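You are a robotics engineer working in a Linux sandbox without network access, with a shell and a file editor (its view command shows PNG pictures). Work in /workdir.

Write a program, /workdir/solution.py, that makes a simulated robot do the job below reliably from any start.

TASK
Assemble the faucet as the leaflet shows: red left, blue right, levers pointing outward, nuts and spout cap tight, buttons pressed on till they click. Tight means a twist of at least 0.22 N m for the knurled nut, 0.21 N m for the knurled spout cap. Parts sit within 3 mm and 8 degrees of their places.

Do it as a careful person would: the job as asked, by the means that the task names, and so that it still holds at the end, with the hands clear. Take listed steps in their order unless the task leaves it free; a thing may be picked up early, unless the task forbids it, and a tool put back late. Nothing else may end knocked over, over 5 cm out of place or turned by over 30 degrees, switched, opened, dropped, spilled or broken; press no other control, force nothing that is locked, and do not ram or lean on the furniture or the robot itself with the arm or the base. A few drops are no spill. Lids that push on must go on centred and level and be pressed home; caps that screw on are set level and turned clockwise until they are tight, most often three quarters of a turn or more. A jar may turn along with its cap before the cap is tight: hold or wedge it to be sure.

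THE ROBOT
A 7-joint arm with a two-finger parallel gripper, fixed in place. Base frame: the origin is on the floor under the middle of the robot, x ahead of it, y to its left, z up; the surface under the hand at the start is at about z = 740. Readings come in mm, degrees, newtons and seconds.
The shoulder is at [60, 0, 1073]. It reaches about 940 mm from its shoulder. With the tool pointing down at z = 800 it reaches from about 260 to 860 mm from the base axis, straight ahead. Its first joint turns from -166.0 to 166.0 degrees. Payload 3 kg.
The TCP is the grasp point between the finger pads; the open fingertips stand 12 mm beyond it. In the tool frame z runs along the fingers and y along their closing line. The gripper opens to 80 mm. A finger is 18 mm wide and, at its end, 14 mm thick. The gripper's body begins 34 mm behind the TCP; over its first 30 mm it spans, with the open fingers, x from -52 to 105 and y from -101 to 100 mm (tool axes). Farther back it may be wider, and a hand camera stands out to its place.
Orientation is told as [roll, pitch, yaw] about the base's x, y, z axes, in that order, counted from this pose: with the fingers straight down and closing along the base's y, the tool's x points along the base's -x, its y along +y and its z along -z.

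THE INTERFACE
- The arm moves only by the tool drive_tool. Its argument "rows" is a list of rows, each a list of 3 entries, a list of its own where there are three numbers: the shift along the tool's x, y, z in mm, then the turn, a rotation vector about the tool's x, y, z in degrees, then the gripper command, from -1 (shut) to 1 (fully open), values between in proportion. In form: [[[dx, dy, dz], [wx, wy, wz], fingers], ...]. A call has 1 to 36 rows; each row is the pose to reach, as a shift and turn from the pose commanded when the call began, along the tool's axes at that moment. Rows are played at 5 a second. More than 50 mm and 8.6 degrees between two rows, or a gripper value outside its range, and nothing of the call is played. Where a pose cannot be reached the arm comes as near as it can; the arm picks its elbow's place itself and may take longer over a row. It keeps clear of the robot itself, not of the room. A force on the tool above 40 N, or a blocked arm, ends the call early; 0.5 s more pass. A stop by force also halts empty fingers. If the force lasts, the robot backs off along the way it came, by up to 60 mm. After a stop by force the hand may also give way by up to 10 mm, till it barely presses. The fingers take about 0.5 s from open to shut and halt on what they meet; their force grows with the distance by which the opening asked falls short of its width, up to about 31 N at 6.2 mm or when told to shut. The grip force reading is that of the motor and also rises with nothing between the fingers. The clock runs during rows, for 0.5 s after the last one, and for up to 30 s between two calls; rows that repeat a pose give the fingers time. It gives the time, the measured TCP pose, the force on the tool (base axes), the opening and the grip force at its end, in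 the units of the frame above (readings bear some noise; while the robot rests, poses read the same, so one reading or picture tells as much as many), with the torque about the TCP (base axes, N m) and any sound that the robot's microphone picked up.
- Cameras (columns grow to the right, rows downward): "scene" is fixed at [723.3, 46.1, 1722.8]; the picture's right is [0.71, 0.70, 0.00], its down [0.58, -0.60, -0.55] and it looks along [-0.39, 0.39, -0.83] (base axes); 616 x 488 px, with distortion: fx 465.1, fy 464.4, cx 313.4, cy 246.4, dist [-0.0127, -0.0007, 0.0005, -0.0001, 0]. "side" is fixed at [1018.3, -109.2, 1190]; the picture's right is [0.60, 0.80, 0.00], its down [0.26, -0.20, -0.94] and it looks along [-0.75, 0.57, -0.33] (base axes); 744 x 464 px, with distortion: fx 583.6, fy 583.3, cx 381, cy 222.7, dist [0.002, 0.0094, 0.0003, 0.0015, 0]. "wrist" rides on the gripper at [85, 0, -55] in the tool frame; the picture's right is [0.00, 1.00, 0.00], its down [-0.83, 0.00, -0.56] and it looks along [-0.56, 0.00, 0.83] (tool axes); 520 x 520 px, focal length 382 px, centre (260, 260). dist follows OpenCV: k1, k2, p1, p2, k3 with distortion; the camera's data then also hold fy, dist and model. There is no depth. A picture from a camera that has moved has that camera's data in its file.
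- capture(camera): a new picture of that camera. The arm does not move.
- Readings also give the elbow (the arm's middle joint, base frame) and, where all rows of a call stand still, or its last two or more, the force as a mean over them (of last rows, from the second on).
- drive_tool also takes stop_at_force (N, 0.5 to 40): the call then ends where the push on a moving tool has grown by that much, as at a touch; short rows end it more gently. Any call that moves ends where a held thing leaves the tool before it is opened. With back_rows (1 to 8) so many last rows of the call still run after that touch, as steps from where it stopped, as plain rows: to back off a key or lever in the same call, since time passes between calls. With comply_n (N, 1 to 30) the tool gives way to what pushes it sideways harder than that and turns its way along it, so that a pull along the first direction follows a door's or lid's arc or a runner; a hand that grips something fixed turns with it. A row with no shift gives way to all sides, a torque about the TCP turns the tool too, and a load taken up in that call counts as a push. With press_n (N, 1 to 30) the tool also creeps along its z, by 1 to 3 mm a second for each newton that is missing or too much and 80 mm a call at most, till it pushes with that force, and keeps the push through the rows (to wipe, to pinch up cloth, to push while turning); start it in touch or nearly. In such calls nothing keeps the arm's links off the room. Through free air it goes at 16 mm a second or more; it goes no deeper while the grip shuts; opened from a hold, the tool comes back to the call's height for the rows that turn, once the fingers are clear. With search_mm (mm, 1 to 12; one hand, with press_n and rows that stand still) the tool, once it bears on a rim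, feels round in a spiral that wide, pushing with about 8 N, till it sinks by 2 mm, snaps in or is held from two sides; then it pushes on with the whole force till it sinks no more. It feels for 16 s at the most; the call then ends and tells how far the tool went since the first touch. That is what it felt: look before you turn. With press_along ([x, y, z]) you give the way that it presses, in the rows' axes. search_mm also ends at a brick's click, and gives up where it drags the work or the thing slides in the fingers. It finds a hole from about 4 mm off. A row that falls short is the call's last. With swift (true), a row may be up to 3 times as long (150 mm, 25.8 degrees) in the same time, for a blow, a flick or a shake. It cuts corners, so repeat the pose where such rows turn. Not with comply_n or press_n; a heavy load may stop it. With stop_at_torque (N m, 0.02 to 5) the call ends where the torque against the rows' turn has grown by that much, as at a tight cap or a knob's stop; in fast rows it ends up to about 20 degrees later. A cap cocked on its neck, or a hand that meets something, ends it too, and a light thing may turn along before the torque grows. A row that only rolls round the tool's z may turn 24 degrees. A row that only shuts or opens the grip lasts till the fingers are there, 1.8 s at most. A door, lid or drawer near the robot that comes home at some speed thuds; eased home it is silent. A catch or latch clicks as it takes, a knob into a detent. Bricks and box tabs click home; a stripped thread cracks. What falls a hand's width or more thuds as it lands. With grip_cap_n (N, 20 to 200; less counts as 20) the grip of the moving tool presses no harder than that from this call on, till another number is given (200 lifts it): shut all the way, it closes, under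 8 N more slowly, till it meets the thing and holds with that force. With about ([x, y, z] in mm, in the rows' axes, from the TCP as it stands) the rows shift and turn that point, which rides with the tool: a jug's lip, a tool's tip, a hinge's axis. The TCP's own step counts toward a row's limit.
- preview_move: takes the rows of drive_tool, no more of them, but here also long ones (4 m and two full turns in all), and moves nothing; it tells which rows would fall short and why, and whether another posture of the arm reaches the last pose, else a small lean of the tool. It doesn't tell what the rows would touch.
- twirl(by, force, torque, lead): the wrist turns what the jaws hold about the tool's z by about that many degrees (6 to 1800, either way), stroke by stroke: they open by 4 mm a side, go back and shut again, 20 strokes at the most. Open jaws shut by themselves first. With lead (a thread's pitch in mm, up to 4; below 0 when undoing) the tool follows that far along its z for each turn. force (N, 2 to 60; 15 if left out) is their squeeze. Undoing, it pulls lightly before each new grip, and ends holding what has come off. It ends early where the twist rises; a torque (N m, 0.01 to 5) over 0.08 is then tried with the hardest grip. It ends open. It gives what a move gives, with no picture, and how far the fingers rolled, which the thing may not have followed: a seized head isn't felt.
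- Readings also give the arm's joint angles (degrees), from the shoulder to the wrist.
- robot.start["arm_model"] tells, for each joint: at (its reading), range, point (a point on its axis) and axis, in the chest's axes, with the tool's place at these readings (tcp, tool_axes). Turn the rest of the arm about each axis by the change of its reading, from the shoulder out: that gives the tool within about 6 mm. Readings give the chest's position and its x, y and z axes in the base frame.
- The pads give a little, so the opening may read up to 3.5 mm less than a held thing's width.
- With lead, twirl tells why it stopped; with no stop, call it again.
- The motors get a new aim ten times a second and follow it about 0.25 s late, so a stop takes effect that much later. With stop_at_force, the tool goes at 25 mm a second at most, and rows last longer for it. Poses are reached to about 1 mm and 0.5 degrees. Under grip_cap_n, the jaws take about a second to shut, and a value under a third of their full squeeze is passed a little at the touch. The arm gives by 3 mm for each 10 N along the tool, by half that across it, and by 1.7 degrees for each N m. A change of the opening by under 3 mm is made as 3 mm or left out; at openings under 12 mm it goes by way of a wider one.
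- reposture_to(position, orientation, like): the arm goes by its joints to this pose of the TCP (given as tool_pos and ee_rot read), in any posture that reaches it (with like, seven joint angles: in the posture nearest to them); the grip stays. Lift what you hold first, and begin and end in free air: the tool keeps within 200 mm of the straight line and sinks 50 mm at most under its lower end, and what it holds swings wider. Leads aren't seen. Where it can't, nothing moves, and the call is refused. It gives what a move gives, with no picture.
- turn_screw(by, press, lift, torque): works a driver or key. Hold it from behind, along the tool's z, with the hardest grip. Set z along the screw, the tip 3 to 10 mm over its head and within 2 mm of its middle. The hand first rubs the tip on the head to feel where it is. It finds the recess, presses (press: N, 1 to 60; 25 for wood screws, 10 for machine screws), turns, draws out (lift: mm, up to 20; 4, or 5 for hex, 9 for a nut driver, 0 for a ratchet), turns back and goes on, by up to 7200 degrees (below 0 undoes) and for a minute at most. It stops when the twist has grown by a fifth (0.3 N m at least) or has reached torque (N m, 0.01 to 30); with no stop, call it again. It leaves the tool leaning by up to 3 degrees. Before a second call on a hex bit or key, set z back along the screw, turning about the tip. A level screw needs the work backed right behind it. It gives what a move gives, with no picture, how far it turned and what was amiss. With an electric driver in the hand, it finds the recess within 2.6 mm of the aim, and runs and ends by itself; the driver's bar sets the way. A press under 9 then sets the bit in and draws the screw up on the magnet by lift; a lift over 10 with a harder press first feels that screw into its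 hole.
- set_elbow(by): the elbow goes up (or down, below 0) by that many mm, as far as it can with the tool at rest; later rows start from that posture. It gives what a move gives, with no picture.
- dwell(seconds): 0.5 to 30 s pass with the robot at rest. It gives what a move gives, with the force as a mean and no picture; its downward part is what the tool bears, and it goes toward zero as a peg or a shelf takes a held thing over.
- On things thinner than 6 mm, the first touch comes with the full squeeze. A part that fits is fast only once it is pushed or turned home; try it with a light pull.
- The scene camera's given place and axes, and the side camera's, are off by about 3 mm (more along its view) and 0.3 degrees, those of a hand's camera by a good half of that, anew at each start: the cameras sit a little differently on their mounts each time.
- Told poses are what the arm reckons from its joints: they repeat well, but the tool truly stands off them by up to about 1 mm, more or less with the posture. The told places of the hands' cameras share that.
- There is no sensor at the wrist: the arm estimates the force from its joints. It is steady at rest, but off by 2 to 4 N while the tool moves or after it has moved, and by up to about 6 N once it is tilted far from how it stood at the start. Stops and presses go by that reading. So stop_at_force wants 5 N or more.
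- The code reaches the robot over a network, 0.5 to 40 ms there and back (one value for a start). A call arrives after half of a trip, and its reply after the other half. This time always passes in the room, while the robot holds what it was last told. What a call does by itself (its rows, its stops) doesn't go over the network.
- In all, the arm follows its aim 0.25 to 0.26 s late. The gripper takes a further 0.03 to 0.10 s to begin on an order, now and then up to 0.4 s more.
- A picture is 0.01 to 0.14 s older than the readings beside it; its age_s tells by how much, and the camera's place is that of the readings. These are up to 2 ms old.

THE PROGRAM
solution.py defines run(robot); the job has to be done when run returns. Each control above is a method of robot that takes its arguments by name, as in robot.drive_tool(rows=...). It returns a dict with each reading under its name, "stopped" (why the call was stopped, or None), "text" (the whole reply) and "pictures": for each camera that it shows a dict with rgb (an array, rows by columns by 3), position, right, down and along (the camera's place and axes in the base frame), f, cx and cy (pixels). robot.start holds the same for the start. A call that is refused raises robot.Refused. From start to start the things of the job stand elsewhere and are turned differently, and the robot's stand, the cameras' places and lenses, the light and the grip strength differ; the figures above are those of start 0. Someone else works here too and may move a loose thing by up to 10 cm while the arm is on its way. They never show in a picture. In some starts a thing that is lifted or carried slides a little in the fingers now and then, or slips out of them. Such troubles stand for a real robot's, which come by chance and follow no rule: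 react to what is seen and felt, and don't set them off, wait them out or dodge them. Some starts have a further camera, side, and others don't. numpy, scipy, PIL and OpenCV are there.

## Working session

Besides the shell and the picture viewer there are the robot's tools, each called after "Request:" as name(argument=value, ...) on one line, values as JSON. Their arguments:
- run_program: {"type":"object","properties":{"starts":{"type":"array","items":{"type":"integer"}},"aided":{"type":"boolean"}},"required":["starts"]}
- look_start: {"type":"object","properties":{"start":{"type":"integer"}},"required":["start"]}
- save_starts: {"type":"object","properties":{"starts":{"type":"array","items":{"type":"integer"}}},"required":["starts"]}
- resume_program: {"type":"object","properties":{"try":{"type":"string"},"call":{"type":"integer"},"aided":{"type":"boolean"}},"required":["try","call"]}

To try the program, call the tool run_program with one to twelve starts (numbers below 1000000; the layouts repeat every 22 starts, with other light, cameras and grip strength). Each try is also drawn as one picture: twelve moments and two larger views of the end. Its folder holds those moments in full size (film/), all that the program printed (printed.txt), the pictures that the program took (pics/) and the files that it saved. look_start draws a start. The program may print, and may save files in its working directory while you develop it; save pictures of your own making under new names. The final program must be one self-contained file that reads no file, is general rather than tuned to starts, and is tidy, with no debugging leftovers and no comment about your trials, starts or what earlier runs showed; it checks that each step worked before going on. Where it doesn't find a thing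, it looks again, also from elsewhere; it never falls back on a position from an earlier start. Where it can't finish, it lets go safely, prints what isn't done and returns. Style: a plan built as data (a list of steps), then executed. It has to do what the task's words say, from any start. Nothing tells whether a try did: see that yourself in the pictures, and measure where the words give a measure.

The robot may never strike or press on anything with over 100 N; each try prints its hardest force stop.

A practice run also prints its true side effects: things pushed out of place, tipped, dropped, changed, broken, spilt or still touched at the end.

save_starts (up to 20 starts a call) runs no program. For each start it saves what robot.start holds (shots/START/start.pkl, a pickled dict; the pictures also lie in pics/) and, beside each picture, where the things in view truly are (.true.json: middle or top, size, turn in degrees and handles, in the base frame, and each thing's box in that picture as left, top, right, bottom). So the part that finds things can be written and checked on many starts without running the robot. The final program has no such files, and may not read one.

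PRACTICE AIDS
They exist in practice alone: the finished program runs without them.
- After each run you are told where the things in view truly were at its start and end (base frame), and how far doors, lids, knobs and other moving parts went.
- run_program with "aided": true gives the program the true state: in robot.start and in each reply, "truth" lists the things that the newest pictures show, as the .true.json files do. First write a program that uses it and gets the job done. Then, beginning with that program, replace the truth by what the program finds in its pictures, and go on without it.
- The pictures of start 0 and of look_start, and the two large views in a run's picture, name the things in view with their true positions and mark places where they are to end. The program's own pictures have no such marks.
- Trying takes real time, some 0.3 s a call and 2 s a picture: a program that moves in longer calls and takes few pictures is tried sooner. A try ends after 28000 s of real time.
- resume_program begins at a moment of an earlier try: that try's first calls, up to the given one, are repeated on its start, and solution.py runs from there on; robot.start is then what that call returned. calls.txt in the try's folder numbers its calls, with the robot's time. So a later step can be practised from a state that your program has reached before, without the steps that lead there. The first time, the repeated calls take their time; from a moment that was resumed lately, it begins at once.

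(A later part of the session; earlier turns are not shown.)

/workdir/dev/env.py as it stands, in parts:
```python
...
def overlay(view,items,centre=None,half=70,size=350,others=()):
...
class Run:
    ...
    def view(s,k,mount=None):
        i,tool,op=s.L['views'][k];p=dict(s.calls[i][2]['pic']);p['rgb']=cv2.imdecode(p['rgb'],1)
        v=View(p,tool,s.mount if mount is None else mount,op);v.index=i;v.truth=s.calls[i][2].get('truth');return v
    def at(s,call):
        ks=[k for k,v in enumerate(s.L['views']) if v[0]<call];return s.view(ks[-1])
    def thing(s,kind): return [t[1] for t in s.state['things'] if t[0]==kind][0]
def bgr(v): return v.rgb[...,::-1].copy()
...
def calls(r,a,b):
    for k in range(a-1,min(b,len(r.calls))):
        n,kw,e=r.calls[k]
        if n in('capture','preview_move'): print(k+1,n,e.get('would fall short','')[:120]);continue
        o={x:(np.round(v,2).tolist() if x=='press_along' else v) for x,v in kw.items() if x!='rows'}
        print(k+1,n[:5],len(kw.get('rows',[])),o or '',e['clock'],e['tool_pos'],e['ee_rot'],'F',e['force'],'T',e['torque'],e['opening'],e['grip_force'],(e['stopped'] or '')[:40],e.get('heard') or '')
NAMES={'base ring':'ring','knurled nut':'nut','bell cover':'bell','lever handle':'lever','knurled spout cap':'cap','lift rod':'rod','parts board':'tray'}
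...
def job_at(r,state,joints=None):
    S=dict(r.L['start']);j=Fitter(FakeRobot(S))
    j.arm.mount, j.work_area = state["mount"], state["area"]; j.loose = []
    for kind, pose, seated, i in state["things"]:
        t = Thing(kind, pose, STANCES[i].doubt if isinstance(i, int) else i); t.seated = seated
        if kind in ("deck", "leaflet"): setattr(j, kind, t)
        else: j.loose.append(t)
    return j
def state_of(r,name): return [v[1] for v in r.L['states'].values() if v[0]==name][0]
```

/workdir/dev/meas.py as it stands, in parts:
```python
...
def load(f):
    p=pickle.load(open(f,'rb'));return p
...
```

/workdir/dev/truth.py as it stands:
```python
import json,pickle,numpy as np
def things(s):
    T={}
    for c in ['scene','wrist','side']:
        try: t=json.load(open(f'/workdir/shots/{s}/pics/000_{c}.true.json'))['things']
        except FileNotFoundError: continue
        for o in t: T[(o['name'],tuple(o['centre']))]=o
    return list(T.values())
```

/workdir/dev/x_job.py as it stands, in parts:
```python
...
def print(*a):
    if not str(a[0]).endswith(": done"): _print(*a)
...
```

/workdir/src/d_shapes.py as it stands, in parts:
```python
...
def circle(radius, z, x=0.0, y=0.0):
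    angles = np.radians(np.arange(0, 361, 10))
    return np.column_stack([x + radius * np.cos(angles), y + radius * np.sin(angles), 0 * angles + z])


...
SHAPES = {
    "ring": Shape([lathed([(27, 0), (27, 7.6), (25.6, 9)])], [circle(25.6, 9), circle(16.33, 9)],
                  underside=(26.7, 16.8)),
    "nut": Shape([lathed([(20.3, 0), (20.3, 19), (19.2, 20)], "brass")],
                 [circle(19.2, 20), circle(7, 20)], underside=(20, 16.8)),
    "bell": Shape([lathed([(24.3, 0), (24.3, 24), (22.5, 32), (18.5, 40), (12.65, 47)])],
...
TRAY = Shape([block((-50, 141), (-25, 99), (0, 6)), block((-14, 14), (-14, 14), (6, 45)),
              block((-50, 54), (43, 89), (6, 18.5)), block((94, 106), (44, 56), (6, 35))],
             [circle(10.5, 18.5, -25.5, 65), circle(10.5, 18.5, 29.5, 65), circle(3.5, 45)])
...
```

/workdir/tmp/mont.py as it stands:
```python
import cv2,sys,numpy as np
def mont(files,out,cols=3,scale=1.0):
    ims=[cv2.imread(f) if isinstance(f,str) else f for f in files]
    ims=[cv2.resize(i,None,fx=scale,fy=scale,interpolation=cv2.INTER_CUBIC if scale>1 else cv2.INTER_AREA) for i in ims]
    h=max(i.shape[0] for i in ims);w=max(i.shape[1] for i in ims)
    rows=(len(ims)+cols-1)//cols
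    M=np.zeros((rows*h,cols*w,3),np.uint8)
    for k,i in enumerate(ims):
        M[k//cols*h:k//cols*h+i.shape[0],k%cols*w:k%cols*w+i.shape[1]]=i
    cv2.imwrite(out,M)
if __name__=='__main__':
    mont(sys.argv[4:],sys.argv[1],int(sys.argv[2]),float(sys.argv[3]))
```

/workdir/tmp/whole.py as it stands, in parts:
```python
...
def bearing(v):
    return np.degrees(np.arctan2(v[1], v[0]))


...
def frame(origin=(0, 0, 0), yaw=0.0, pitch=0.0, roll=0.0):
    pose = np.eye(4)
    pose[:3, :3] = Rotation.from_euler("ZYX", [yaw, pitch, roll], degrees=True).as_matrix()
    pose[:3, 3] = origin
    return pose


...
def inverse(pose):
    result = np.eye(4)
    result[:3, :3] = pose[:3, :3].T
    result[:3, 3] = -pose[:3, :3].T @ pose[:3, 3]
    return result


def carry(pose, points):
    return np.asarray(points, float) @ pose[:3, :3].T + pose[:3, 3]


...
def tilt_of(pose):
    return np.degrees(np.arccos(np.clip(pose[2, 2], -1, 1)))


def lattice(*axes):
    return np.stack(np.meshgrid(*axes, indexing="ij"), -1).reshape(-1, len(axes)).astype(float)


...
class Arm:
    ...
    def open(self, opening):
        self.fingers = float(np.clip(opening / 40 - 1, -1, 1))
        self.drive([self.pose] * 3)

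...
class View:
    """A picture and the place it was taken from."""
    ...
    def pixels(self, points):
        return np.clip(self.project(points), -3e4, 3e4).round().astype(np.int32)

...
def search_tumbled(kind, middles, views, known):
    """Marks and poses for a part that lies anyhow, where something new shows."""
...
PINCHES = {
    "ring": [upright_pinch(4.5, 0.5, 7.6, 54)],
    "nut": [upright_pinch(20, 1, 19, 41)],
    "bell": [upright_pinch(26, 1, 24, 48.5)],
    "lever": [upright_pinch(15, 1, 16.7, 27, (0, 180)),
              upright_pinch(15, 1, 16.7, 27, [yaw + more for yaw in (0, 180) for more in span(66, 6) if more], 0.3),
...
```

Request:
run_program(starts=[30,31,32,35,38,39], aided=true)

```text
start 30: the program ran to its end; ended at 2841 s after 1702 calls; force stops 0; side effects: none; picture: runs/023_start30/film.png
truly, at the start (base frame, mm): base ring middle [180.0, 434.0, 744.0], turned 43.0 degrees; base ring middle [274.0, 463.0, 744.0], turned -107.0 degrees; base ring middle [179.0, 779.0, 744.0], turned 164.0 degrees; red cartridge middle [771.0, 341.0, 780.0], turned -142.0 degrees; bell cover middle [91.0, 603.0, 763.0], turned 147.0 degrees; lever handle middle [526.0, 568.0, 749.0], turned -49.0 degrees; blue cartridge middle [330.0, 249.0, 780.0], turned 98.0 degrees; bell cover middle [50.0, 521.0, 763.0], turned 160.0 degrees; lever handle middle [64.0, 755.0, 749.0], turned 133.0 degrees; spout middle [729.0, 25.0, 765.0], turned 73.0 degrees; lift rod middle [629.0, 245.0, 790.0], turned -45.0 degrees; knurled nut middle [244.0, 553.0, 750.0], turned -150.0 degrees; red button middle [368.0, 325.0, 746.0], turned 54.0 degrees; knurled nut middle [391.0, 678.0, 750.0], turned -117.0 degrees; blue button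 middle [491.0, 153.0, 746.0], turned 55.0 degrees; knurled spout cap middle [632.0, 106.0, 750.0], turned 61.0 degrees
truly, at the end (base frame, mm): base ring middle [449.0, 449.0, 816.0], turned -52.0 degrees; base ring middle [377.0, 522.0, 816.0], turned 78.0 degrees; base ring middle [521.0, 376.0, 816.0], turned -91.0 degrees; red cartridge middle [377.0, 522.0, 854.0], turned -45.0 degrees; bell cover middle [378.0, 521.0, 844.0], turned 91.0 degrees; lever handle middle [361.0, 538.0, 877.0], turned 135.0 degrees; blue cartridge middle [521.0, 377.0, 854.0], turned 135.0 degrees; bell cover middle [521.0, 377.0, 844.0], turned 54.0 degrees; lever handle middle [538.0, 361.0, 877.0], turned -44.0 degrees; spout middle [423.0, 423.0, 853.0], turned -46.0 degrees; lift rod middle [629.0, 245.0, 790.0], turned -45.0 degrees; knurled nut middle [377.0, 521.0, 838.0], turned 159.0 degrees; red button middle [377.0, 522.0, 893.0], turned 9.0 degrees; knurled nut middle [521.0, 377.0, 838.0], turned -103.0 degrees; blue button middle [521.0, 377.0, 893.0], turned -20.0 degrees; knurled spout cap middle [449.0, 449.0, 877.0], turned 24.0 degrees
  saw rod 0.0 [0. 0. 0.]
[1509]   saw rod 0.11 [0. 0. 0.]
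[1557]   saw rod 0.0 [0. 0. 0.]
[1566]   saw rod 0.05 [0. 0. 0.]
[1566]   saw rod 0.0 [0. 0. 0.]
[1566]   saw rod 0.01 [0. 0. 0.]
[1566]   saw rod 0.0 [0. 0. 0.]
lift rod: the rod was not found
[1571]   saw rod 0.0 [0. 0. 0.]
[1591]   saw rod 0.16 [0. 0. 0.]
[1599]   saw rod 0.39 [-1.1  1.6  3.6]
[1599]   hunted rod [  10. -155.   -3.] tilt 89.0
[1607]   saw rod 0.08 [0. 0. 0.]
[1624]   saw rod 0.0 [0. 0. 0.]
[1632]   saw rod 0.0 [0. 0. 0.]
[1642]   saw rod 0.05 [0. 0. 0.]
[1691]   saw rod 0.0 [0. 0. 0.]
[1691]   saw rod 0.0 [0. 0. 0.]
[1699]   saw rod 0.04 [0. 0. 0.]
[1699]   saw rod 0.02 [0. 0. 0.]
Traceback (most recent call last):
  File "solution.py", line 1914, in run
    try: body(_Proxy(robot))
         ~~~~^^^^^^^^^^^^^^^
  File "solution.py", line 1872, in run
    fitter.carry_out(steps[0])
    ~~~~~~~~~~~~~~~~^^^^^^^^^^
  File "solution.py", line 1925, in g
    r = f(self, *a, **k); tell(self, before, r, *a); return r
  File "solution.py", line 1666, in carry_out
    self.take(part, step)
    ~~~~~~~~~^^^^^^^^^^^^
  File "solution.py", line 1718, in take
    views = self.inspect(part)
  File "solution.py", line 1494, in inspect
    self.hunt(part)
    ~~~~~~~~~^^^^^^
  File "solution.py", line 1925, in g
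    r = f(self, *a, **k); tell(self, before, r, *a); return r
  File "solution.py", line 1288, in hunt
    for views, middles in self.search_rounds(part.middle * [1, 1, 0] + TABLE_Z * UP):
                          ~~~~~~~~~~~~~~~~~~^^^^^^^^^^^^^^^^^^^^^^^^^^^^^^^^^^^^^^^^
  File "solution.py", line 1257, in search_rounds
    yield from self.overviews()
  File "solution.py", line 1226, in overviews
    views += self.look(carry(self.deck.pose, [x, y, -DECK_HEIGHT]), 400, slants=(0, 12, 24, 36, 48))
             ~~~~~~~~~^^^^^^^^^^^^^^^^^^^^^^^^^^^^^^^^^^^^^^^^^^^^^^^^^^^^^^^^^^^^^^^^^^^^^^^^^^^^^^
  File "solution.py", line 1159, in look
    return [self.arm.photograph()]
            ~~~~~~~~~~~~~~~~~~~^^
  File "solution.py", line 1904, in _photograph
    v = _photo(self); v.index = len(LOG["calls"]) - 1
  File "solution.py", line 290, in photograph
    self.reading = self.robot.dwell(seconds=0.5)
                   ~~~~~~~~~~~~~~~~^^^^^^^^^^^^^
  File "solution.py", line 1891, in g
    if len(LOG['calls']) > 1700: raise RuntimeError('too many calls')
                                 ^^^^^^^^^^^^^^^^^^^^^^^^^^^^^^^^^^^^
RuntimeError: too many calls

real 3682 cpu 1325 calls 1701 pics 292

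start 31: the program ran to its end; ended at 1449 s after 851 calls; force stops 0; side effects: none; picture: runs/023_start31/film.png
truly, at the start (base frame, mm): base ring middle [-10.0, 707.0, 744.0], turned 96.0 degrees; base ring middle [-367.0, 463.0, 744.0], turned 99.0 degrees; base ring middle [-229.0, 594.0, 744.0], turned -8.0 degrees; red cartridge middle [247.0, 676.0, 780.0], turned -5.0 degrees; bell cover middle [35.0, 482.0, 763.0], turned 130.0 degrees; lever handle middle [-94.0, 580.0, 749.0], turned -56.0 degrees; blue cartridge middle [347.0, 470.0, 780.0], turned -106.0 degrees; bell cover middle [9.0, 349.0, 763.0], turned -159.0 degrees; lever handle middle [-176.0, 695.0, 749.0], turned -91.0 degrees; spout middle [534.0, 396.0, 765.0], turned -63.0 degrees; lift rod middle [353.0, 627.0, 790.0], turned 13.0 degrees; knurled nut middle [-115.0, 478.0, 750.0], turned -11.0 degrees; red button middle [288.0, 483.0, 746.0], turned -133.0 degrees; knurled nut middle [-217.0, 505.0, 750.0], turned -163.0 degrees; blue button middle [284.0, 372.0, 746.0], turned -147.0 degrees; knurled spout cap middle [356.0, 520.0, 750.0], turned -72.0 degrees
truly, at the end (base frame, mm): base ring middle [-2.0, 585.0, 816.0], turned 43.0 degrees; base ring middle [202.0, 586.0, 816.0], turned 49.0 degrees; base ring middle [100.0, 585.0, 816.0], turned 12.0 degrees; red cartridge middle [-2.0, 585.0, 854.0], turned 0.0 degrees; bell cover middle [-2.0, 586.0, 844.0], turned 144.0 degrees; lever handle middle [-25.0, 585.0, 877.0], turned 180.0 degrees; blue cartridge middle [203.0, 585.0, 854.0], turned 180.0 degrees; bell cover middle [202.0, 586.0, 844.0], turned -89.0 degrees; lever handle middle [225.0, 586.0, 877.0], turned 1.0 degrees; spout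 middle [100.0, 548.0, 853.0], turned 0.0 degrees; lift rod middle [100.0, 620.0, 835.0], turned 41.0 degrees; knurled nut middle [-2.0, 585.0, 838.0], turned -107.0 degrees; red button middle [-2.0, 585.0, 893.0], turned 167.0 degrees; knurled nut middle [202.0, 585.0, 838.0], turned 98.0 degrees; blue button middle [203.0, 585.0, 893.0], turned 172.0 degrees; knurled spout cap middle [100.0, 585.0, 877.0], turned 159.0 degrees
[97]   saw ring 0.0 [0. 0. 0.]
left base ring: the ring is gone from under the hand
[103]   saw ring 0.0 [0. 0. 0.]
[124]   hunted ring [ 81. -13.  -0.] tilt 0.0
   [510] drive: stopped in row 4: the held thing left the tool; the commande heard=None pos=[35.1, 482.8, 799.4] op=0.0
left bell cover: the arm was stopped on its way: stopped in row 4: the held thing left the tool; the commanded pose is now the measured one
[529]   hunted bell [ -3.  -0. -34.] tilt 0.0
   [629] drive: stopped in row 4: the held thing left the tool; the commande heard=None pos=[-176.3, 717.2, 780.9] op=0.0
right lever: the arm was stopped on its way: stopped in row 4: the held thing left the tool; the commanded pose is now the measured one
[652]   saw lever 0.12 [0. 0. 0.]
[652]   hunted lever [ -9.   5. -25.] tilt 0.0
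   [706] drive: stopped in row 7: it sank and bears again, or is held from t heard=snap pos=[-2.4, 585.5, 901.9] op=18.1
[850] ALL DONE
real 1752 cpu 293 calls 851 pics 107

start 32: the program ran to its end; ended at 1881 s after 1035 calls; force stops 5, the hardest at 49 N; side effects: none; picture: runs/023_start32/film.png
truly, at the start (base frame, mm): base ring middle [379.0, -221.0, 744.0], turned 146.0 degrees; base ring middle [515.0, -380.0, 744.0], turned 39.0 degrees; base ring middle [623.0, 147.0, 744.0], turned -62.0 degrees; red cartridge middle [337.0, -535.0, 780.0], turned 93.0 degrees; bell cover middle [314.0, -294.0, 763.0], turned 160.0 degrees; lever handle middle [231.0, -231.0, 749.0], turned 132.0 degrees; blue cartridge middle [197.0, -352.0, 780.0], turned 93.0 degrees; bell cover middle [524.0, -211.0, 763.0], turned 114.0 degrees; lever handle middle [616.0, -171.0, 749.0], turned 112.0 degrees; spout middle [78.0, -741.0, 765.0], turned 178.0 degrees; lift rod middle [174.0, -558.0, 790.0], turned -135.0 degrees; knurled nut middle [407.0, -97.0, 750.0], turned 88.0 degrees; red button middle [140.0, -439.0, 746.0], turned 115.0 degrees; knurled nut middle [532.0, 29.0, 750.0], turned -93.0 degrees; blue button middle [69.0, -365.0, 746.0], turned 68.0 degrees; knurled spout cap middle [46.0, -605.0, 750.0], turned 54.0 degrees
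truly, at the end (base frame, mm): base ring middle [379.0, -379.0, 816.0], turned -29.0 degrees; base ring middle [451.0, -306.0, 816.0], turned -36.0 degrees; base ring middle [306.0, -450.0, 816.0], turned -118.0 degrees; red cartridge middle [451.0, -307.0, 854.0], turned 46.0 degrees; bell cover middle [306.0, -450.0, 844.0], turned -54.0 degrees; lever handle middle [290.0, -466.0, 877.0], turned -135.0 degrees; blue cartridge middle [307.0, -450.0, 854.0], turned 45.0 degrees; bell cover middle [451.0, -306.0, 844.0], turned -20.0 degrees; lever handle middle [467.0, -291.0, 877.0], turned 44.0 degrees; spout middle [352.0, -352.0, 853.0], turned -135.0 degrees; lift rod middle [174.0, -558.0, 790.0], turned -135.0 degrees; knurled nut middle [450.0, -306.0, 838.0], turned -96.0 degrees; red button middle [451.0, -307.0, 893.0], turned 41.0 degrees; knurled nut middle [306.0, -450.0, 838.0], turned 79.0 degrees; blue button middle [307.0, -450.0, 893.0], turned 2.0 degrees; knurled spout cap middle [378.0, -378.0, 877.0], turned -37.0 degrees
70. -46.  -0.] tilt 0.0
[757]   in hand cap [ 0.2  0.4 -1.3] [-0. -0. -0.]
[789]   saw rod 0.0 [0. 0. 0.]
[801]   saw rod 0.0 [0. 0. 0.]
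[801]   saw rod 0.0 [0. 0. 0.]
[806]   saw rod 0.0 [0. 0. 0.]
[806]   saw rod 0.0 [0. 0. 0.]
[855]   saw rod 0.0 [0. 0. 0.]
[865]   saw rod 0.01 [0. 0. 0.]
[865]   saw rod 0.09 [0. 0. 0.]
[875]   saw rod 0.0 [0. 0. 0.]
[916]   saw rod 0.0 [0. 0. 0.]
[920]   saw rod 0.34 [-3.3  3.3  0. ]
[920]   hunted rod [ 588. 1057.    0.] tilt 0.0
[924]   saw rod 0.35 [ 6.  -6.4  0. ]
[929]   saw rod 0.17 [0. 0. 0.]
lift rod: the rod is gone from under the hand
[935]   saw rod 0.35 [ 5.2 -4.1  0. ]
[940]   saw rod 0.19 [0. 0. 0.]
lift rod: the rod is gone from under the hand
[946]   saw rod 0.33 [ 4.  -3.4 -0. ]
[951]   saw rod 0.33 [-1.6  2.6 -0. ]
lift rod: the fingers stand at 0 mm, so they do not hold the rod
   [972] drive: stopped in row 19: the force on the tool passed its limit at heard=None pos=[749.0, 310.4, 894.2] op=79.5
lift rod: the arm was stopped on its way: stopped in row 19: the force on the tool passed its limit at 47 N (the readings are from after the stop); the commanded pose is now the measured one
   [987] drive: stopped in row 18: the force on the tool passed its limit at heard=None pos=[738.0, 317.6, 890.5] op=79.5
lift rod: the arm was stopped on its way: stopped in row 18: the force on the tool passed its limit at 40 N (the readings are from after the stop); the commanded pose is now the measured one
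   [1002] drive: stopped in row 17: the force on the tool passed its limit at heard=None pos=[737.5, 316.9, 891.9] op=79.5
lift rod: the arm was stopped on its way: stopped in row 17: the force on the tool passed its limit at 40 N (the readings are from after the stop); the commanded pose is now the measured one
   [1017] drive: stopped in row 21: the force on the tool passed its limit at heard=None pos=[754.0, 309.7, 874.3] op=79.5
lift rod: the arm was stopped on its way: stopped in row 21: the force on the tool passed its limit at 49 N (the readings are from after the stop); the commanded pose is now the measured one
   [1032] drive: stopped in row 22: the force on the tool passed its limit at heard=None pos=[745.1, 318.3, 886.3] op=79.5
lift rod: the arm was stopped on its way: stopped in row 22: the force on the tool passed its limit at 40 N (the readings are from after the stop); the commanded pose is now the measured one
Stopped: 8 attempts failed. Not done: lift rod.
real 2461 cpu 753 calls 1035 pics 145

start 35: the program ran to its end; ended at 1034 s after 669 calls; force stops 0; side effects: none; picture: runs/023_start35/film.png
truly, at the start (base frame, mm): base ring middle [24.0, 736.0, 744.0], turned 1.0 degrees; base ring middle [59.0, 489.0, 744.0], turned 139.0 degrees; base ring middle [-356.0, 519.0, 744.0], turned 102.0 degrees; red cartridge middle [271.0, 748.0, 780.0], turned -135.0 degrees; bell cover middle [-114.0, 465.0, 763.0], turned -118.0 degrees; lever handle middle [60.0, 379.0, 749.0], turned -63.0 degrees; blue cartridge middle [482.0, 350.0, 780.0], turned -28.0 degrees; bell cover middle [-173.0, 718.0, 763.0], turned -3.0 degrees; lever handle middle [-132.0, 637.0, 749.0], turned -148.0 degrees; spout middle [584.0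, 547.0, 765.0], turned -136.0 degrees; lift rod middle [344.0, 563.0, 790.0], turned -12.0 degrees; knurled nut middle [-196.0, 425.0, 750.0], turned 45.0 degrees; red button middle [275.0, 403.0, 746.0], turned 101.0 degrees; knurled nut middle [-345.0, 599.0, 750.0], turned -121.0 degrees; blue button middle [434.0, 431.0, 746.0], turned -71.0 degrees; knurled spout cap middle [347.0, 448.0, 750.0], turned 134.0 degrees
truly, at the end (base frame, mm): base ring middle [-3.0, 585.0, 816.0], turned -81.0 degrees; base ring middle [202.0, 585.0, 816.0], turned 73.0 degrees; red cartridge middle [-2.0, 584.0, 854.0], turned 0.0 degrees; bell cover middle [-2.0, 585.0, 844.0], turned -158.0 degrees; lever handle middle [60.0, 379.0, 749.0], turned -63.0 degrees; blue cartridge middle [202.0, 585.0, 854.0], turned 0.0 degrees; bell cover middle [-226.0, 482.0, 764.0], turned -53.0 degrees; lever handle middle [-154.0, 653.0, 749.0], turned -171.0 degrees; spout middle [584.0, 547.0, 765.0], turned -136.0 degrees; lift rod middle [344.0, 563.0, 790.0], turned -12.0 degrees; knurled nut middle [-2.0, 585.0, 838.0], turned -38.0 degrees; red button middle [275.0, 403.0, 746.0], turned 101.0 degrees; knurled nut middle [202.0, 585.0, 838.0], turned 149.0 degrees; blue button middle [434.0, 431.0, 746.0], turned -71.0 degrees; knurled spout cap middle [347.0, 448.0, 750.0], turned 134.0 degrees
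[249]   in hand blue cartridge [-0.7  0.1  3.7] [0. 0. 0.]
   [514] drive: stopped in row 7: the held thing left the tool; the commande heard=None pos=[-118.5, 698.5, 869.1] op=0.0
right bell cover: the arm was stopped on its way: stopped in row 7: the held thing left the tool; the commanded pose is now the measured one
[542]   saw bell 0.0 [0. 0. 0.]
[550]   saw bell 0.0 [0. 0. 0.]
[558]   saw bell 0.2 [0. 0. 0.]
[558]   saw bell 0.3 [-1.6  1.2  0.8]
[558]   hunted bell [-29. -75. -89.] tilt 42.0
[566]   saw bell 0.32 [1.8 1.4 0.8]
[571]   saw bell 0.6 [-5.5 -2.3  0.1]
right bell cover: the bell has moved
[581]   saw bell 0.37 [ 3.6  2.1 -0.5]
[586]   saw bell 0.49 [-3.2 -5.1  0.3]
   [600] drive: stopped in row 8: it sank and bears again, or is held from t heard=None pos=[199.1, 586.5, 886.9] op=48.5
right bell cover: the bell sticks 38 mm above its seat
[606]   in hand bell [-10.9   0.2   8.8] [-0.  -7.1 -0. ]
[622]   saw bell 0.22 [0. 0. 0.]
right bell cover: the bell is gone from under the hand
[628]   saw bell 0.45 [-0.3  3.2  0.1]
[633]   saw bell 0.16 [0. 0. 0.]
right bell cover: the bell is gone from under the hand
[644]   saw bell 0.15 [0. 0. 0.]
right bell cover: the bell is gone from under the hand
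[650]   saw bell 0.42 [0.3 3.  0. ]
[655]   saw bell 0.19 [0. 0. 0.]
right bell cover: the bell is gone from under the hand
[661]   saw bell 0.5 [ 0.3 -3.3 -0. ]
[666]   saw bell 0.14 [0. 0. 0.]
right bell cover: the bell is gone from under the hand
Stopped: 8 attempts failed. Not done: right bell cover, left lever, right lever, red button, blue button, spout, spout cap, lift rod.
real 1256 cpu 166 calls 669 pics 82

start 38: the program ran to its end; ended at 1567 s after 872 calls; force stops 0; side effects: none; picture: runs/023_start38/film.png
truly, at the start (base frame, mm): base ring middle [474.0, 230.0, 744.0], turned 51.0 degrees; base ring middle [458.0, 394.0, 744.0], turned 13.0 degrees; base ring middle [385.0, 265.0, 744.0], turned -120.0 degrees; red cartridge middle [594.0, 212.0, 780.0], turned -23.0 degrees; bell cover middle [225.0, 640.0, 763.0], turned -128.0 degrees; lever handle middle [646.0, 460.0, 749.0], turned -2.0 degrees; blue cartridge middle [517.0, 297.0, 780.0], turned 55.0 degrees; bell cover middle [355.0, 781.0, 763.0], turned 42.0 degrees; lever handle middle [431.0, 676.0, 749.0], turned -61.0 degrees; spout middle [795.0, 81.0, 767.0], turned 171.0 degrees; lift rod middle [796.0, 221.0, 790.0], turned -64.0 degrees; knurled nut middle [305.0, 581.0, 750.0], turned -85.0 degrees; red button middle [540.0, 126.0, 746.0], turned 116.0 degrees; knurled nut middle [293.0, 733.0, 750.0], turned -172.0 degrees; blue button middle [655.0, 250.0, 746.0], turned 141.0 degrees; knurled spout cap middle [647.0, 96.0, 750.0], turned 144.0 degrees
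truly, at the end (base frame, mm): base ring middle [555.0, 414.0, 816.0], turned 56.0 degrees; base ring middle [483.0, 486.0, 816.0], turned -23.0 degrees; base ring middle [627.0, 342.0, 816.0], turned 166.0 degrees; red cartridge middle [483.0, 486.0, 854.0], turned 135.0 degrees; bell cover middle [483.0, 486.0, 844.0], turned -153.0 degrees; lever handle middle [467.0, 501.0, 877.0], turned 135.0 degrees; blue cartridge middle [627.0, 342.0, 854.0], turned 135.0 degrees; bell cover middle [627.0, 342.0, 844.0], turned 106.0 degrees; lever handle middle [643.0, 325.0, 877.0], turned -45.0 degrees; spout middle [528.0, 389.0, 853.0], turned -47.0 degrees; lift rod middle [580.0, 438.0, 835.0], turned 159.0 degrees; knurled nut middle [483.0, 486.0, 838.0], turned 139.0 degrees; red button middle [483.0, 486.0, 893.0], turned 50.0 degrees; knurled nut middle [627.0, 342.0, 838.0], turned -14.0 degrees; blue button middle [627.0, 342.0, 893.0], turned 136.0 degrees; knurled spout cap middle [555.0, 414.0, 877.0], turned 22.0 degrees
[99]   saw ring 0.0 [0. 0. 0.]
left base ring: the ring is gone from under the hand
[105]   saw ring 0.0 [0. 0. 0.]
[125]   hunted ring [-34. -50.   0.] tilt 0.0
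[871] ALL DONE
real 1977 cpu 258 calls 872 pics 100

start 39: the program did not end by itself; ended at 95 s after 85 calls; force stops 0; side effects: none; picture: runs/023_start39/film.png
truly, at the start (base frame, mm): base ring middle [365.0, 45.0, 744.0], turned 79.0 degrees; base ring middle [570.0, 80.0, 744.0], turned 138.0 degrees; base ring middle [366.0, 152.0, 744.0], turned -118.0 degrees; red cartridge middle [699.0, -223.0, 780.0], turned -153.0 degrees; bell cover middle [460.0, 165.0, 763.0], turned 85.0 degrees; lever handle middle [519.0, -109.0, 749.0], turned -99.0 degrees; blue cartridge middle [766.0, -419.0, 780.0], turned 76.0 degrees; bell cover middle [725.0, 42.0, 763.0], turned 15.0 degrees; lever handle middle [736.0, 172.0, 749.0], turned -20.0 degrees; spout middle [581.0, -535.0, 777.0], turned -88.0 degrees; lift rod middle [566.0, -437.0, 790.0], turned -88.0 degrees; knurled nut middle [356.0, -27.0, 750.0], turned -92.0 degrees; red button middle [346.0, -341.0, 746.0], turned 31.0 degrees; knurled nut middle [594.0, 236.0, 750.0], turned 6.0 degrees; blue button middle [439.0, -401.0, 746.0], turned 78.0 degrees; knurled spout cap middle [428.0, -583.0, 750.0], turned 63.0 degrees
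truly, at the end (base frame, mm): base ring middle [365.0, 45.0, 744.0], turned 79.0 degrees; base ring middle [570.0, 80.0, 744.0], turned 138.0 degrees; base ring middle [366.0, 152.0, 744.0], turned -118.0 degrees; red cartridge middle [699.0, -223.0, 780.0], turned -153.0 degrees; bell cover middle [460.0, 165.0, 763.0], turned 85.0 degrees; lever handle middle [519.0, -109.0, 749.0], turned -99.0 degrees; blue cartridge middle [766.0, -419.0, 780.0], turned 76.0 degrees; bell cover middle [725.0, 42.0, 763.0], turned 15.0 degrees; lever handle middle [736.0, 172.0, 749.0], turned -20.0 degrees; spout middle [581.0, -535.0, 777.0], turned -88.0 degrees; lift rod middle [566.0, -437.0, 790.0], turned -88.0 degrees; knurled nut middle [356.0, -27.0, 750.0], turned -92.0 degrees; red button middle [346.0, -341.0, 746.0], turned 31.0 degrees; knurled nut middle [594.0, 236.0, 750.0], turned 6.0 degrees; blue button middle [439.0, -401.0, 746.0], turned 78.0 degrees; knurled spout cap middle [428.0, -583.0, 750.0], turned 63.0 degrees
```

```bash
cd /workdir/dev; export OMP_NUM_THREADS=1; free -m; cat /sys/fs/cgroup/memory.max /sys/fs/cgroup/memory.events 2>/dev/null; cat ../runs/023_start39/printed.txt | tail -5; ls ../runs/023_start39; head -12 ../runs/023_start30/printed.txt | cut -c1-150; head -8 ../runs/023_start32/printed.txt | cut -c1-150; cat > q.py <<'E'
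from env import *
ims=[]
for name in('023_start30','023_start32'):
    r=Run(name);ms=[m for m in r.L['marks'] if m[0]=='recognise' and m[2]=='rod'][:2]
    for m in ms:
        v=r.at(m[1]);tr=[o for o in v.truth if o['name']=='lift rod']
        print(name,m[1],m[3][:3,3],m[4][:3,3],round(m[5],2),tr and tr[0]['centre'])
    st=state_of(r,'lift rod');print([(t[0],t[1][:3,3],t[3]) for t in st['things'] if t[0] in('rod','tray')])
    m=[m for m in r.L['marks'] if m[0]=='recognise' and m[2]=='rod' and m[1]>600][0]
    v=r.at(m[1]);ims.append(overlay(v,[(SHAPES['rod'],m[3]),(TRAY,r.thing('tray'))],None,260,520))
    del r
cv2.imwrite('/workdir/tmp/a.png',np.hstack(ims))
E
python3 q.py
```

```text
               total        used        free      shared  buff/cache   available
Mem:            3984         329        3594          13         287        3655
Swap:              0           0           0
calls.txt
film
film.png
pics
printed.txt
solution.py
[219]   in hand blue cartridge [-2.6 -0.2  5.5] [0. 0. 0.]
left nut: the nut did not come tight
left lever: the lever cannot be put there as it is held
[678]   saw red button 0.0 [0. 0. 0.]
red button: the red button is gone from under the hand
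[684]   saw red button 0.0 [0. 0. 0.]
[704]   hunted red button [ -8. -90.   1.] tilt 0.0
[871]   saw rod 0.0 [0. 0. 0.]
[891]   saw rod 0.11 [0. 0. 0.]
[901]   saw rod 0.0 [0. 0. 0.]
[911]   saw rod 0.06 [0. 0. 0.]
[960]   saw rod 0.0 [0. 0. 0.]
[245]   saw nut 0.0 [0. 0. 0.]
left nut: the nut is gone from under the hand
[251]   saw nut 0.0 [0. 0. 0.]
[271]   saw nut 0.09 [0. 0. 0.]
[271]   hunted nut [ 70. -46.  -0.] tilt 0.0
[757]   in hand cap [ 0.2  0.4 -1.3] [-0. -0. -0.]
[789]   saw rod 0.0 [0. 0. 0.]
[801]   saw rod 0.0 [0. 0. 0.]
023_start30 871 [764.48  10.22 745.19] [764.48  10.22 745.19] 0.0 [629.0, 245.0, 790.0]
023_start30 891 [ 770.74 -138.25  748.86] [ 770.74 -138.25  748.86] 0.11 [629.0, 245.0, 790.0]
[('tray', array([627.17, 245.98, 739.19]), (3, 3, 0, 0, 0, 2)), ('rod', array([764.48,  10.22, 745.19]), (2, 2, 0.5, 1.5, 1.5, 0))]
023_start32 789 [  83.45 -802.61  746.93] [  83.45 -802.61  746.93] 0.0 [174.0, -558.0, 790.0]
023_start32 801 [   14.44 -1006.07   733.69] [   14.44 -1006.07   733.69] 0.0 [174.0, -558.0, 790.0]
[('tray', array([ 175.86, -558.07,  740.94]), (3, 3, 0, 0, 0, 2)), ('rod', array([  83.45, -802.61,  746.93]), (2, 2, 0.5, 1.5, 1.5, 0))]
```

View /workdir/tmp/a.png

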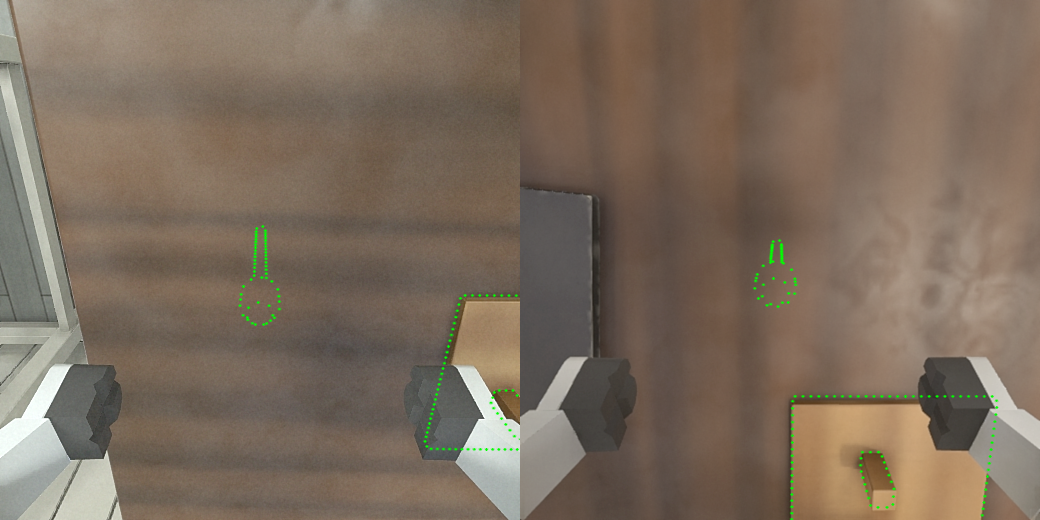

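```bash
cd /workdir/dev; export OMP_NUM_THREADS=1; cat > q.py <<'E'
from env import *
r=Run('023_start32');ims=[cv2.resize(bgr(r.at(c)),(400,400)) for c in(921,930)]
sc=cv2.imread(sorted(glob.glob(r.dir+'/film/*'))[-2]);print(sorted(glob.glob(r.dir+'/film/*'))[-3:]);ims.append(cv2.resize(sc,(400,400)))
del r
r=Run('023_start35')
for m in r.L['marks']:
    if m[0]=='recognise' and m[2]=='bell' and m[1] in(558,571,622) and m[5]>0.21:
        v=r.at(m[1]);print(m[1],m[5],carry(m[4],SHAPES['bell'].middle),tilt_of(m[4]),[(o['centre'],o['tilt']) for o in v.truth if 'bell' in o['name']])
        ims.append(overlay(v,[(SHAPES['bell'],m[4])],carry(m[4],SHAPES['bell'].middle),150,400))
ims=ims[:6]
cv2.imwrite('/workdir/tmp/a.png',np.vstack([np.hstack(ims[:3]),np.hstack(ims[3:6])]))
print([(k+1,[(o['centre'],o['tilt']) for o in r.calls[k][2].get('truth') or [] if 'bell' in o['name'] and o['centre'][2]!=844]) for k in(510,513,516,525,540,590,598,610)])
E
python3 q.py
```

```text
['/workdir/runs/023_start32/film/09_1325s.png', '/workdir/runs/023_start32/film/10_1562s.png', '/workdir/runs/023_start32/film/11_1881s.png']
558 0.3016344887791278 [-161.55  616.79  771.17] 42.38693290016236 [([-2.0, 585.0, 844.0], 0), ([-152.0, 619.0, 764.0], 127)]
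571 0.6039858211290361 [-163.05  612.42  771.87] 43.014150341904454 [([-2.0, 585.0, 844.0], 0), ([-152.0, 619.0, 764.0], 127)]
622 0.22055719082671021 [-227.2   482.69  764.91] 0.2923776181916322 [([-2.0, 585.0, 844.0], 0), ([-226.0, 482.0, 764.0], 180)]
[(511, [([-173.0, 718.0, 788.0], 0)]), (514, [([-152.0, 619.0, 764.0], 127)]), (517, [([-152.0, 619.0, 764.0], 127)]), (526, [([-152.0, 619.0, 764.0], 127)]), (541, [([-152.0, 619.0, 764.0], 127)]), (591, [([-153.0, 620.0, 815.0], 127)]), (599, [([203.0, 584.0, 911.0], 172)]), (611, [([-226.0, 482.0, 764.0], 180)])]
```

View /workdir/tmp/a.png

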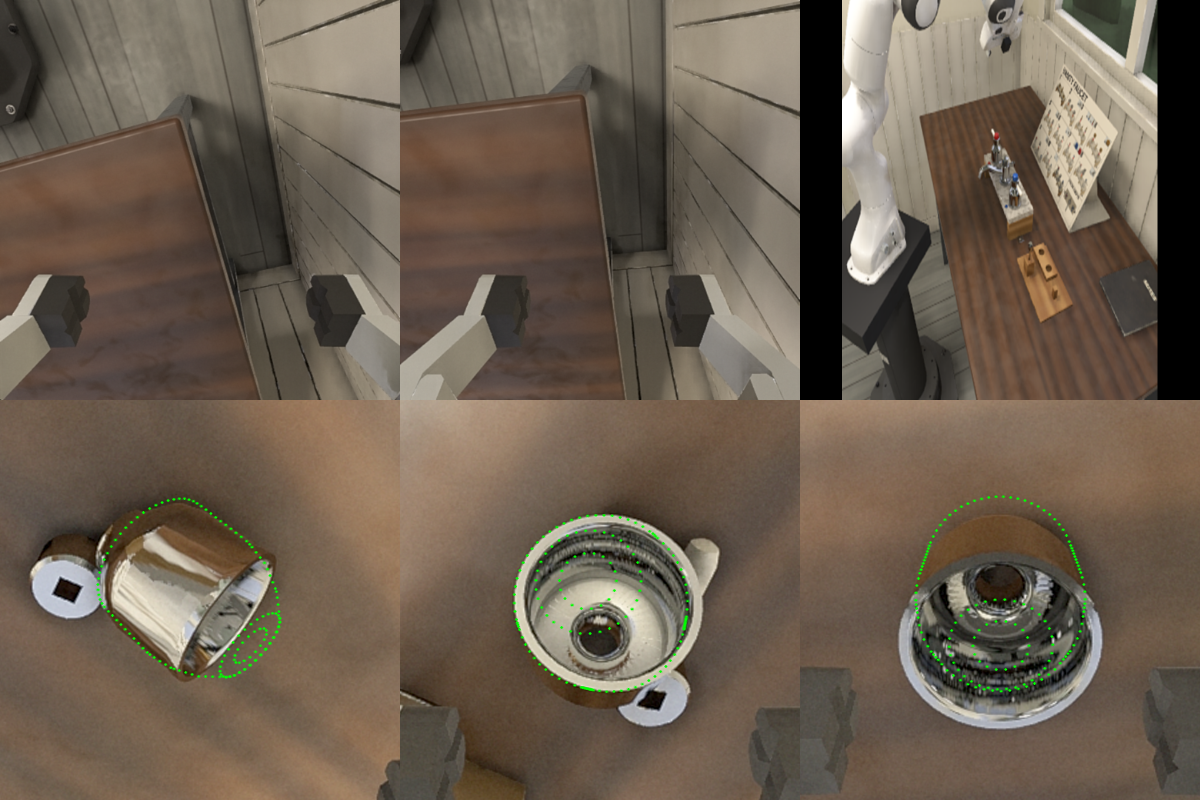

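```bash
cd /workdir/dev; export OMP_NUM_THREADS=1; cat > q.py <<'E'
from env import *
from truth import things as truths
ims=[];P=[]
for L in range(22):
    d,l=pickle.load(open(f'/workdir/tmp/deck{L}.pkl','rb'));F=frame((0,0,740),bearing(d[:3,0]))
    c=carry(inverse(F),[o['centre'] for o in truths(L) if NAMES.get(o['name'],o['name']) in PINCHES])
    print(L,round(bearing(d[:3,0])),carry(inverse(F),d[:3,3])[:2].round(),c.min(0)[:2].round(),c.max(0)[:2].round(),carry(inverse(F),l[:3,3])[:2].round())
    if L in(0,1,6,9,10,17):
        S=pickle.load(open(f'/workdir/shots/{L}/start.pkl','rb'));v=View(S['pictures']['scene']);im=bgr(v)
        for p in lattice(range(-900,901,100),range(200,1101,100),[0]):
            u=v.pixels(carry(F,p));cv2.circle(im,(int(u[0]),int(u[1])),2,(0,255,0) if abs(p[0])!=700 and p[1] not in(300,1000) else (0,0,255),-1)
        ims.append(cv2.resize(im,(480,380)))
cv2.imwrite('/workdir/tmp/a.png',np.vstack([np.hstack(ims[:3]),np.hstack(ims[3:6])]))
r=Run('023_start35');j=job_at(r,state_of(r,'right bell cover'));j.loose=[t for t in j.loose if t.kind!='bell' or t.seated]
views=[r.view(k) for k,v in enumerate(r.L['views']) if 514<v[0]<558];print([v.index for v in views])
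for V in(views[:3],views[-2:]):
  F=search_tumbled('bell',np.array([[-150,620,740.]]),V,j.things())
  print([(round(float(m),2),t.middle.round().tolist(),int(tilt_of(t.pose))) for m,t in F])
E
python3 q.py
```

```text
0 0 [248. 537.] [-258.  321.] [676. 782.] [259. 728.]
1 -45 [-57. 585.] [-519.  422.] [433. 758.] [-122.  776.]
2 -45 [ 37. 638.] [-493.  437.] [481. 744.] [-45. 807.]
3 -46 [-67. 636.] [-447.  383.] [436. 790.] [-147.  864.]
4 -44 [ 66. 633.] [-365.  422.] [464. 788.] [  9. 840.]
5 -45 [-11. 589.] [-472.  357.] [327. 832.] [ 59. 776.]
6 -90 [ 11. 587.] [-457.  390.] [481. 678.] [-110.  730.]
7 -89 [-44. 532.] [-545.  334.] [371. 653.] [-54. 719.]
8 -45 [ -1. 630.] [-486.  405.] [500. 785.] [ 67. 833.]
9 0 [106. 581.] [-367.  349.] [534. 707.] [156. 779.]
10 -134 [  8. 530.] [-540.  304.] [477. 634.] [ 19. 738.]
11 -90 [ -8. 539.] [-502.  316.] [399. 734.] [ 57. 728.]
12 -46 [ -9. 685.] [-387.  445.] [391. 831.] [ 55. 900.]
13 1 [106. 587.] [-348.  343.] [592. 744.] [133. 807.]
14 -46 [ 34. 625.] [-475.  420.] [361. 728.] [ 40. 835.]
15 -45 [104. 586.] [-390.  382.] [499. 706.] [ 76. 756.]
16 -45 [104. 688.] [-306.  459.] [509. 805.] [105. 856.]
17 -90 [153. 578.] [-235.  345.] [584. 765.] [ 82. 800.]
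18 -89 [ 11. 588.] [-469.  345.] [456. 672.] [ -6. 808.]
19 -44 [104. 628.] [-361.  400.] [513. 778.] [182. 815.]
20 -44 [ 55. 632.] [-399.  378.] [432. 745.] [-12. 805.]
21 -44 [157. 585.] [-339.  331.] [579. 695.] [ 58. 785.]
[520, 524, 528, 533, 541, 545, 549, 553, 557]
[(0.41, [-155.0, 627.0, 777.0], 88)]
[]
```

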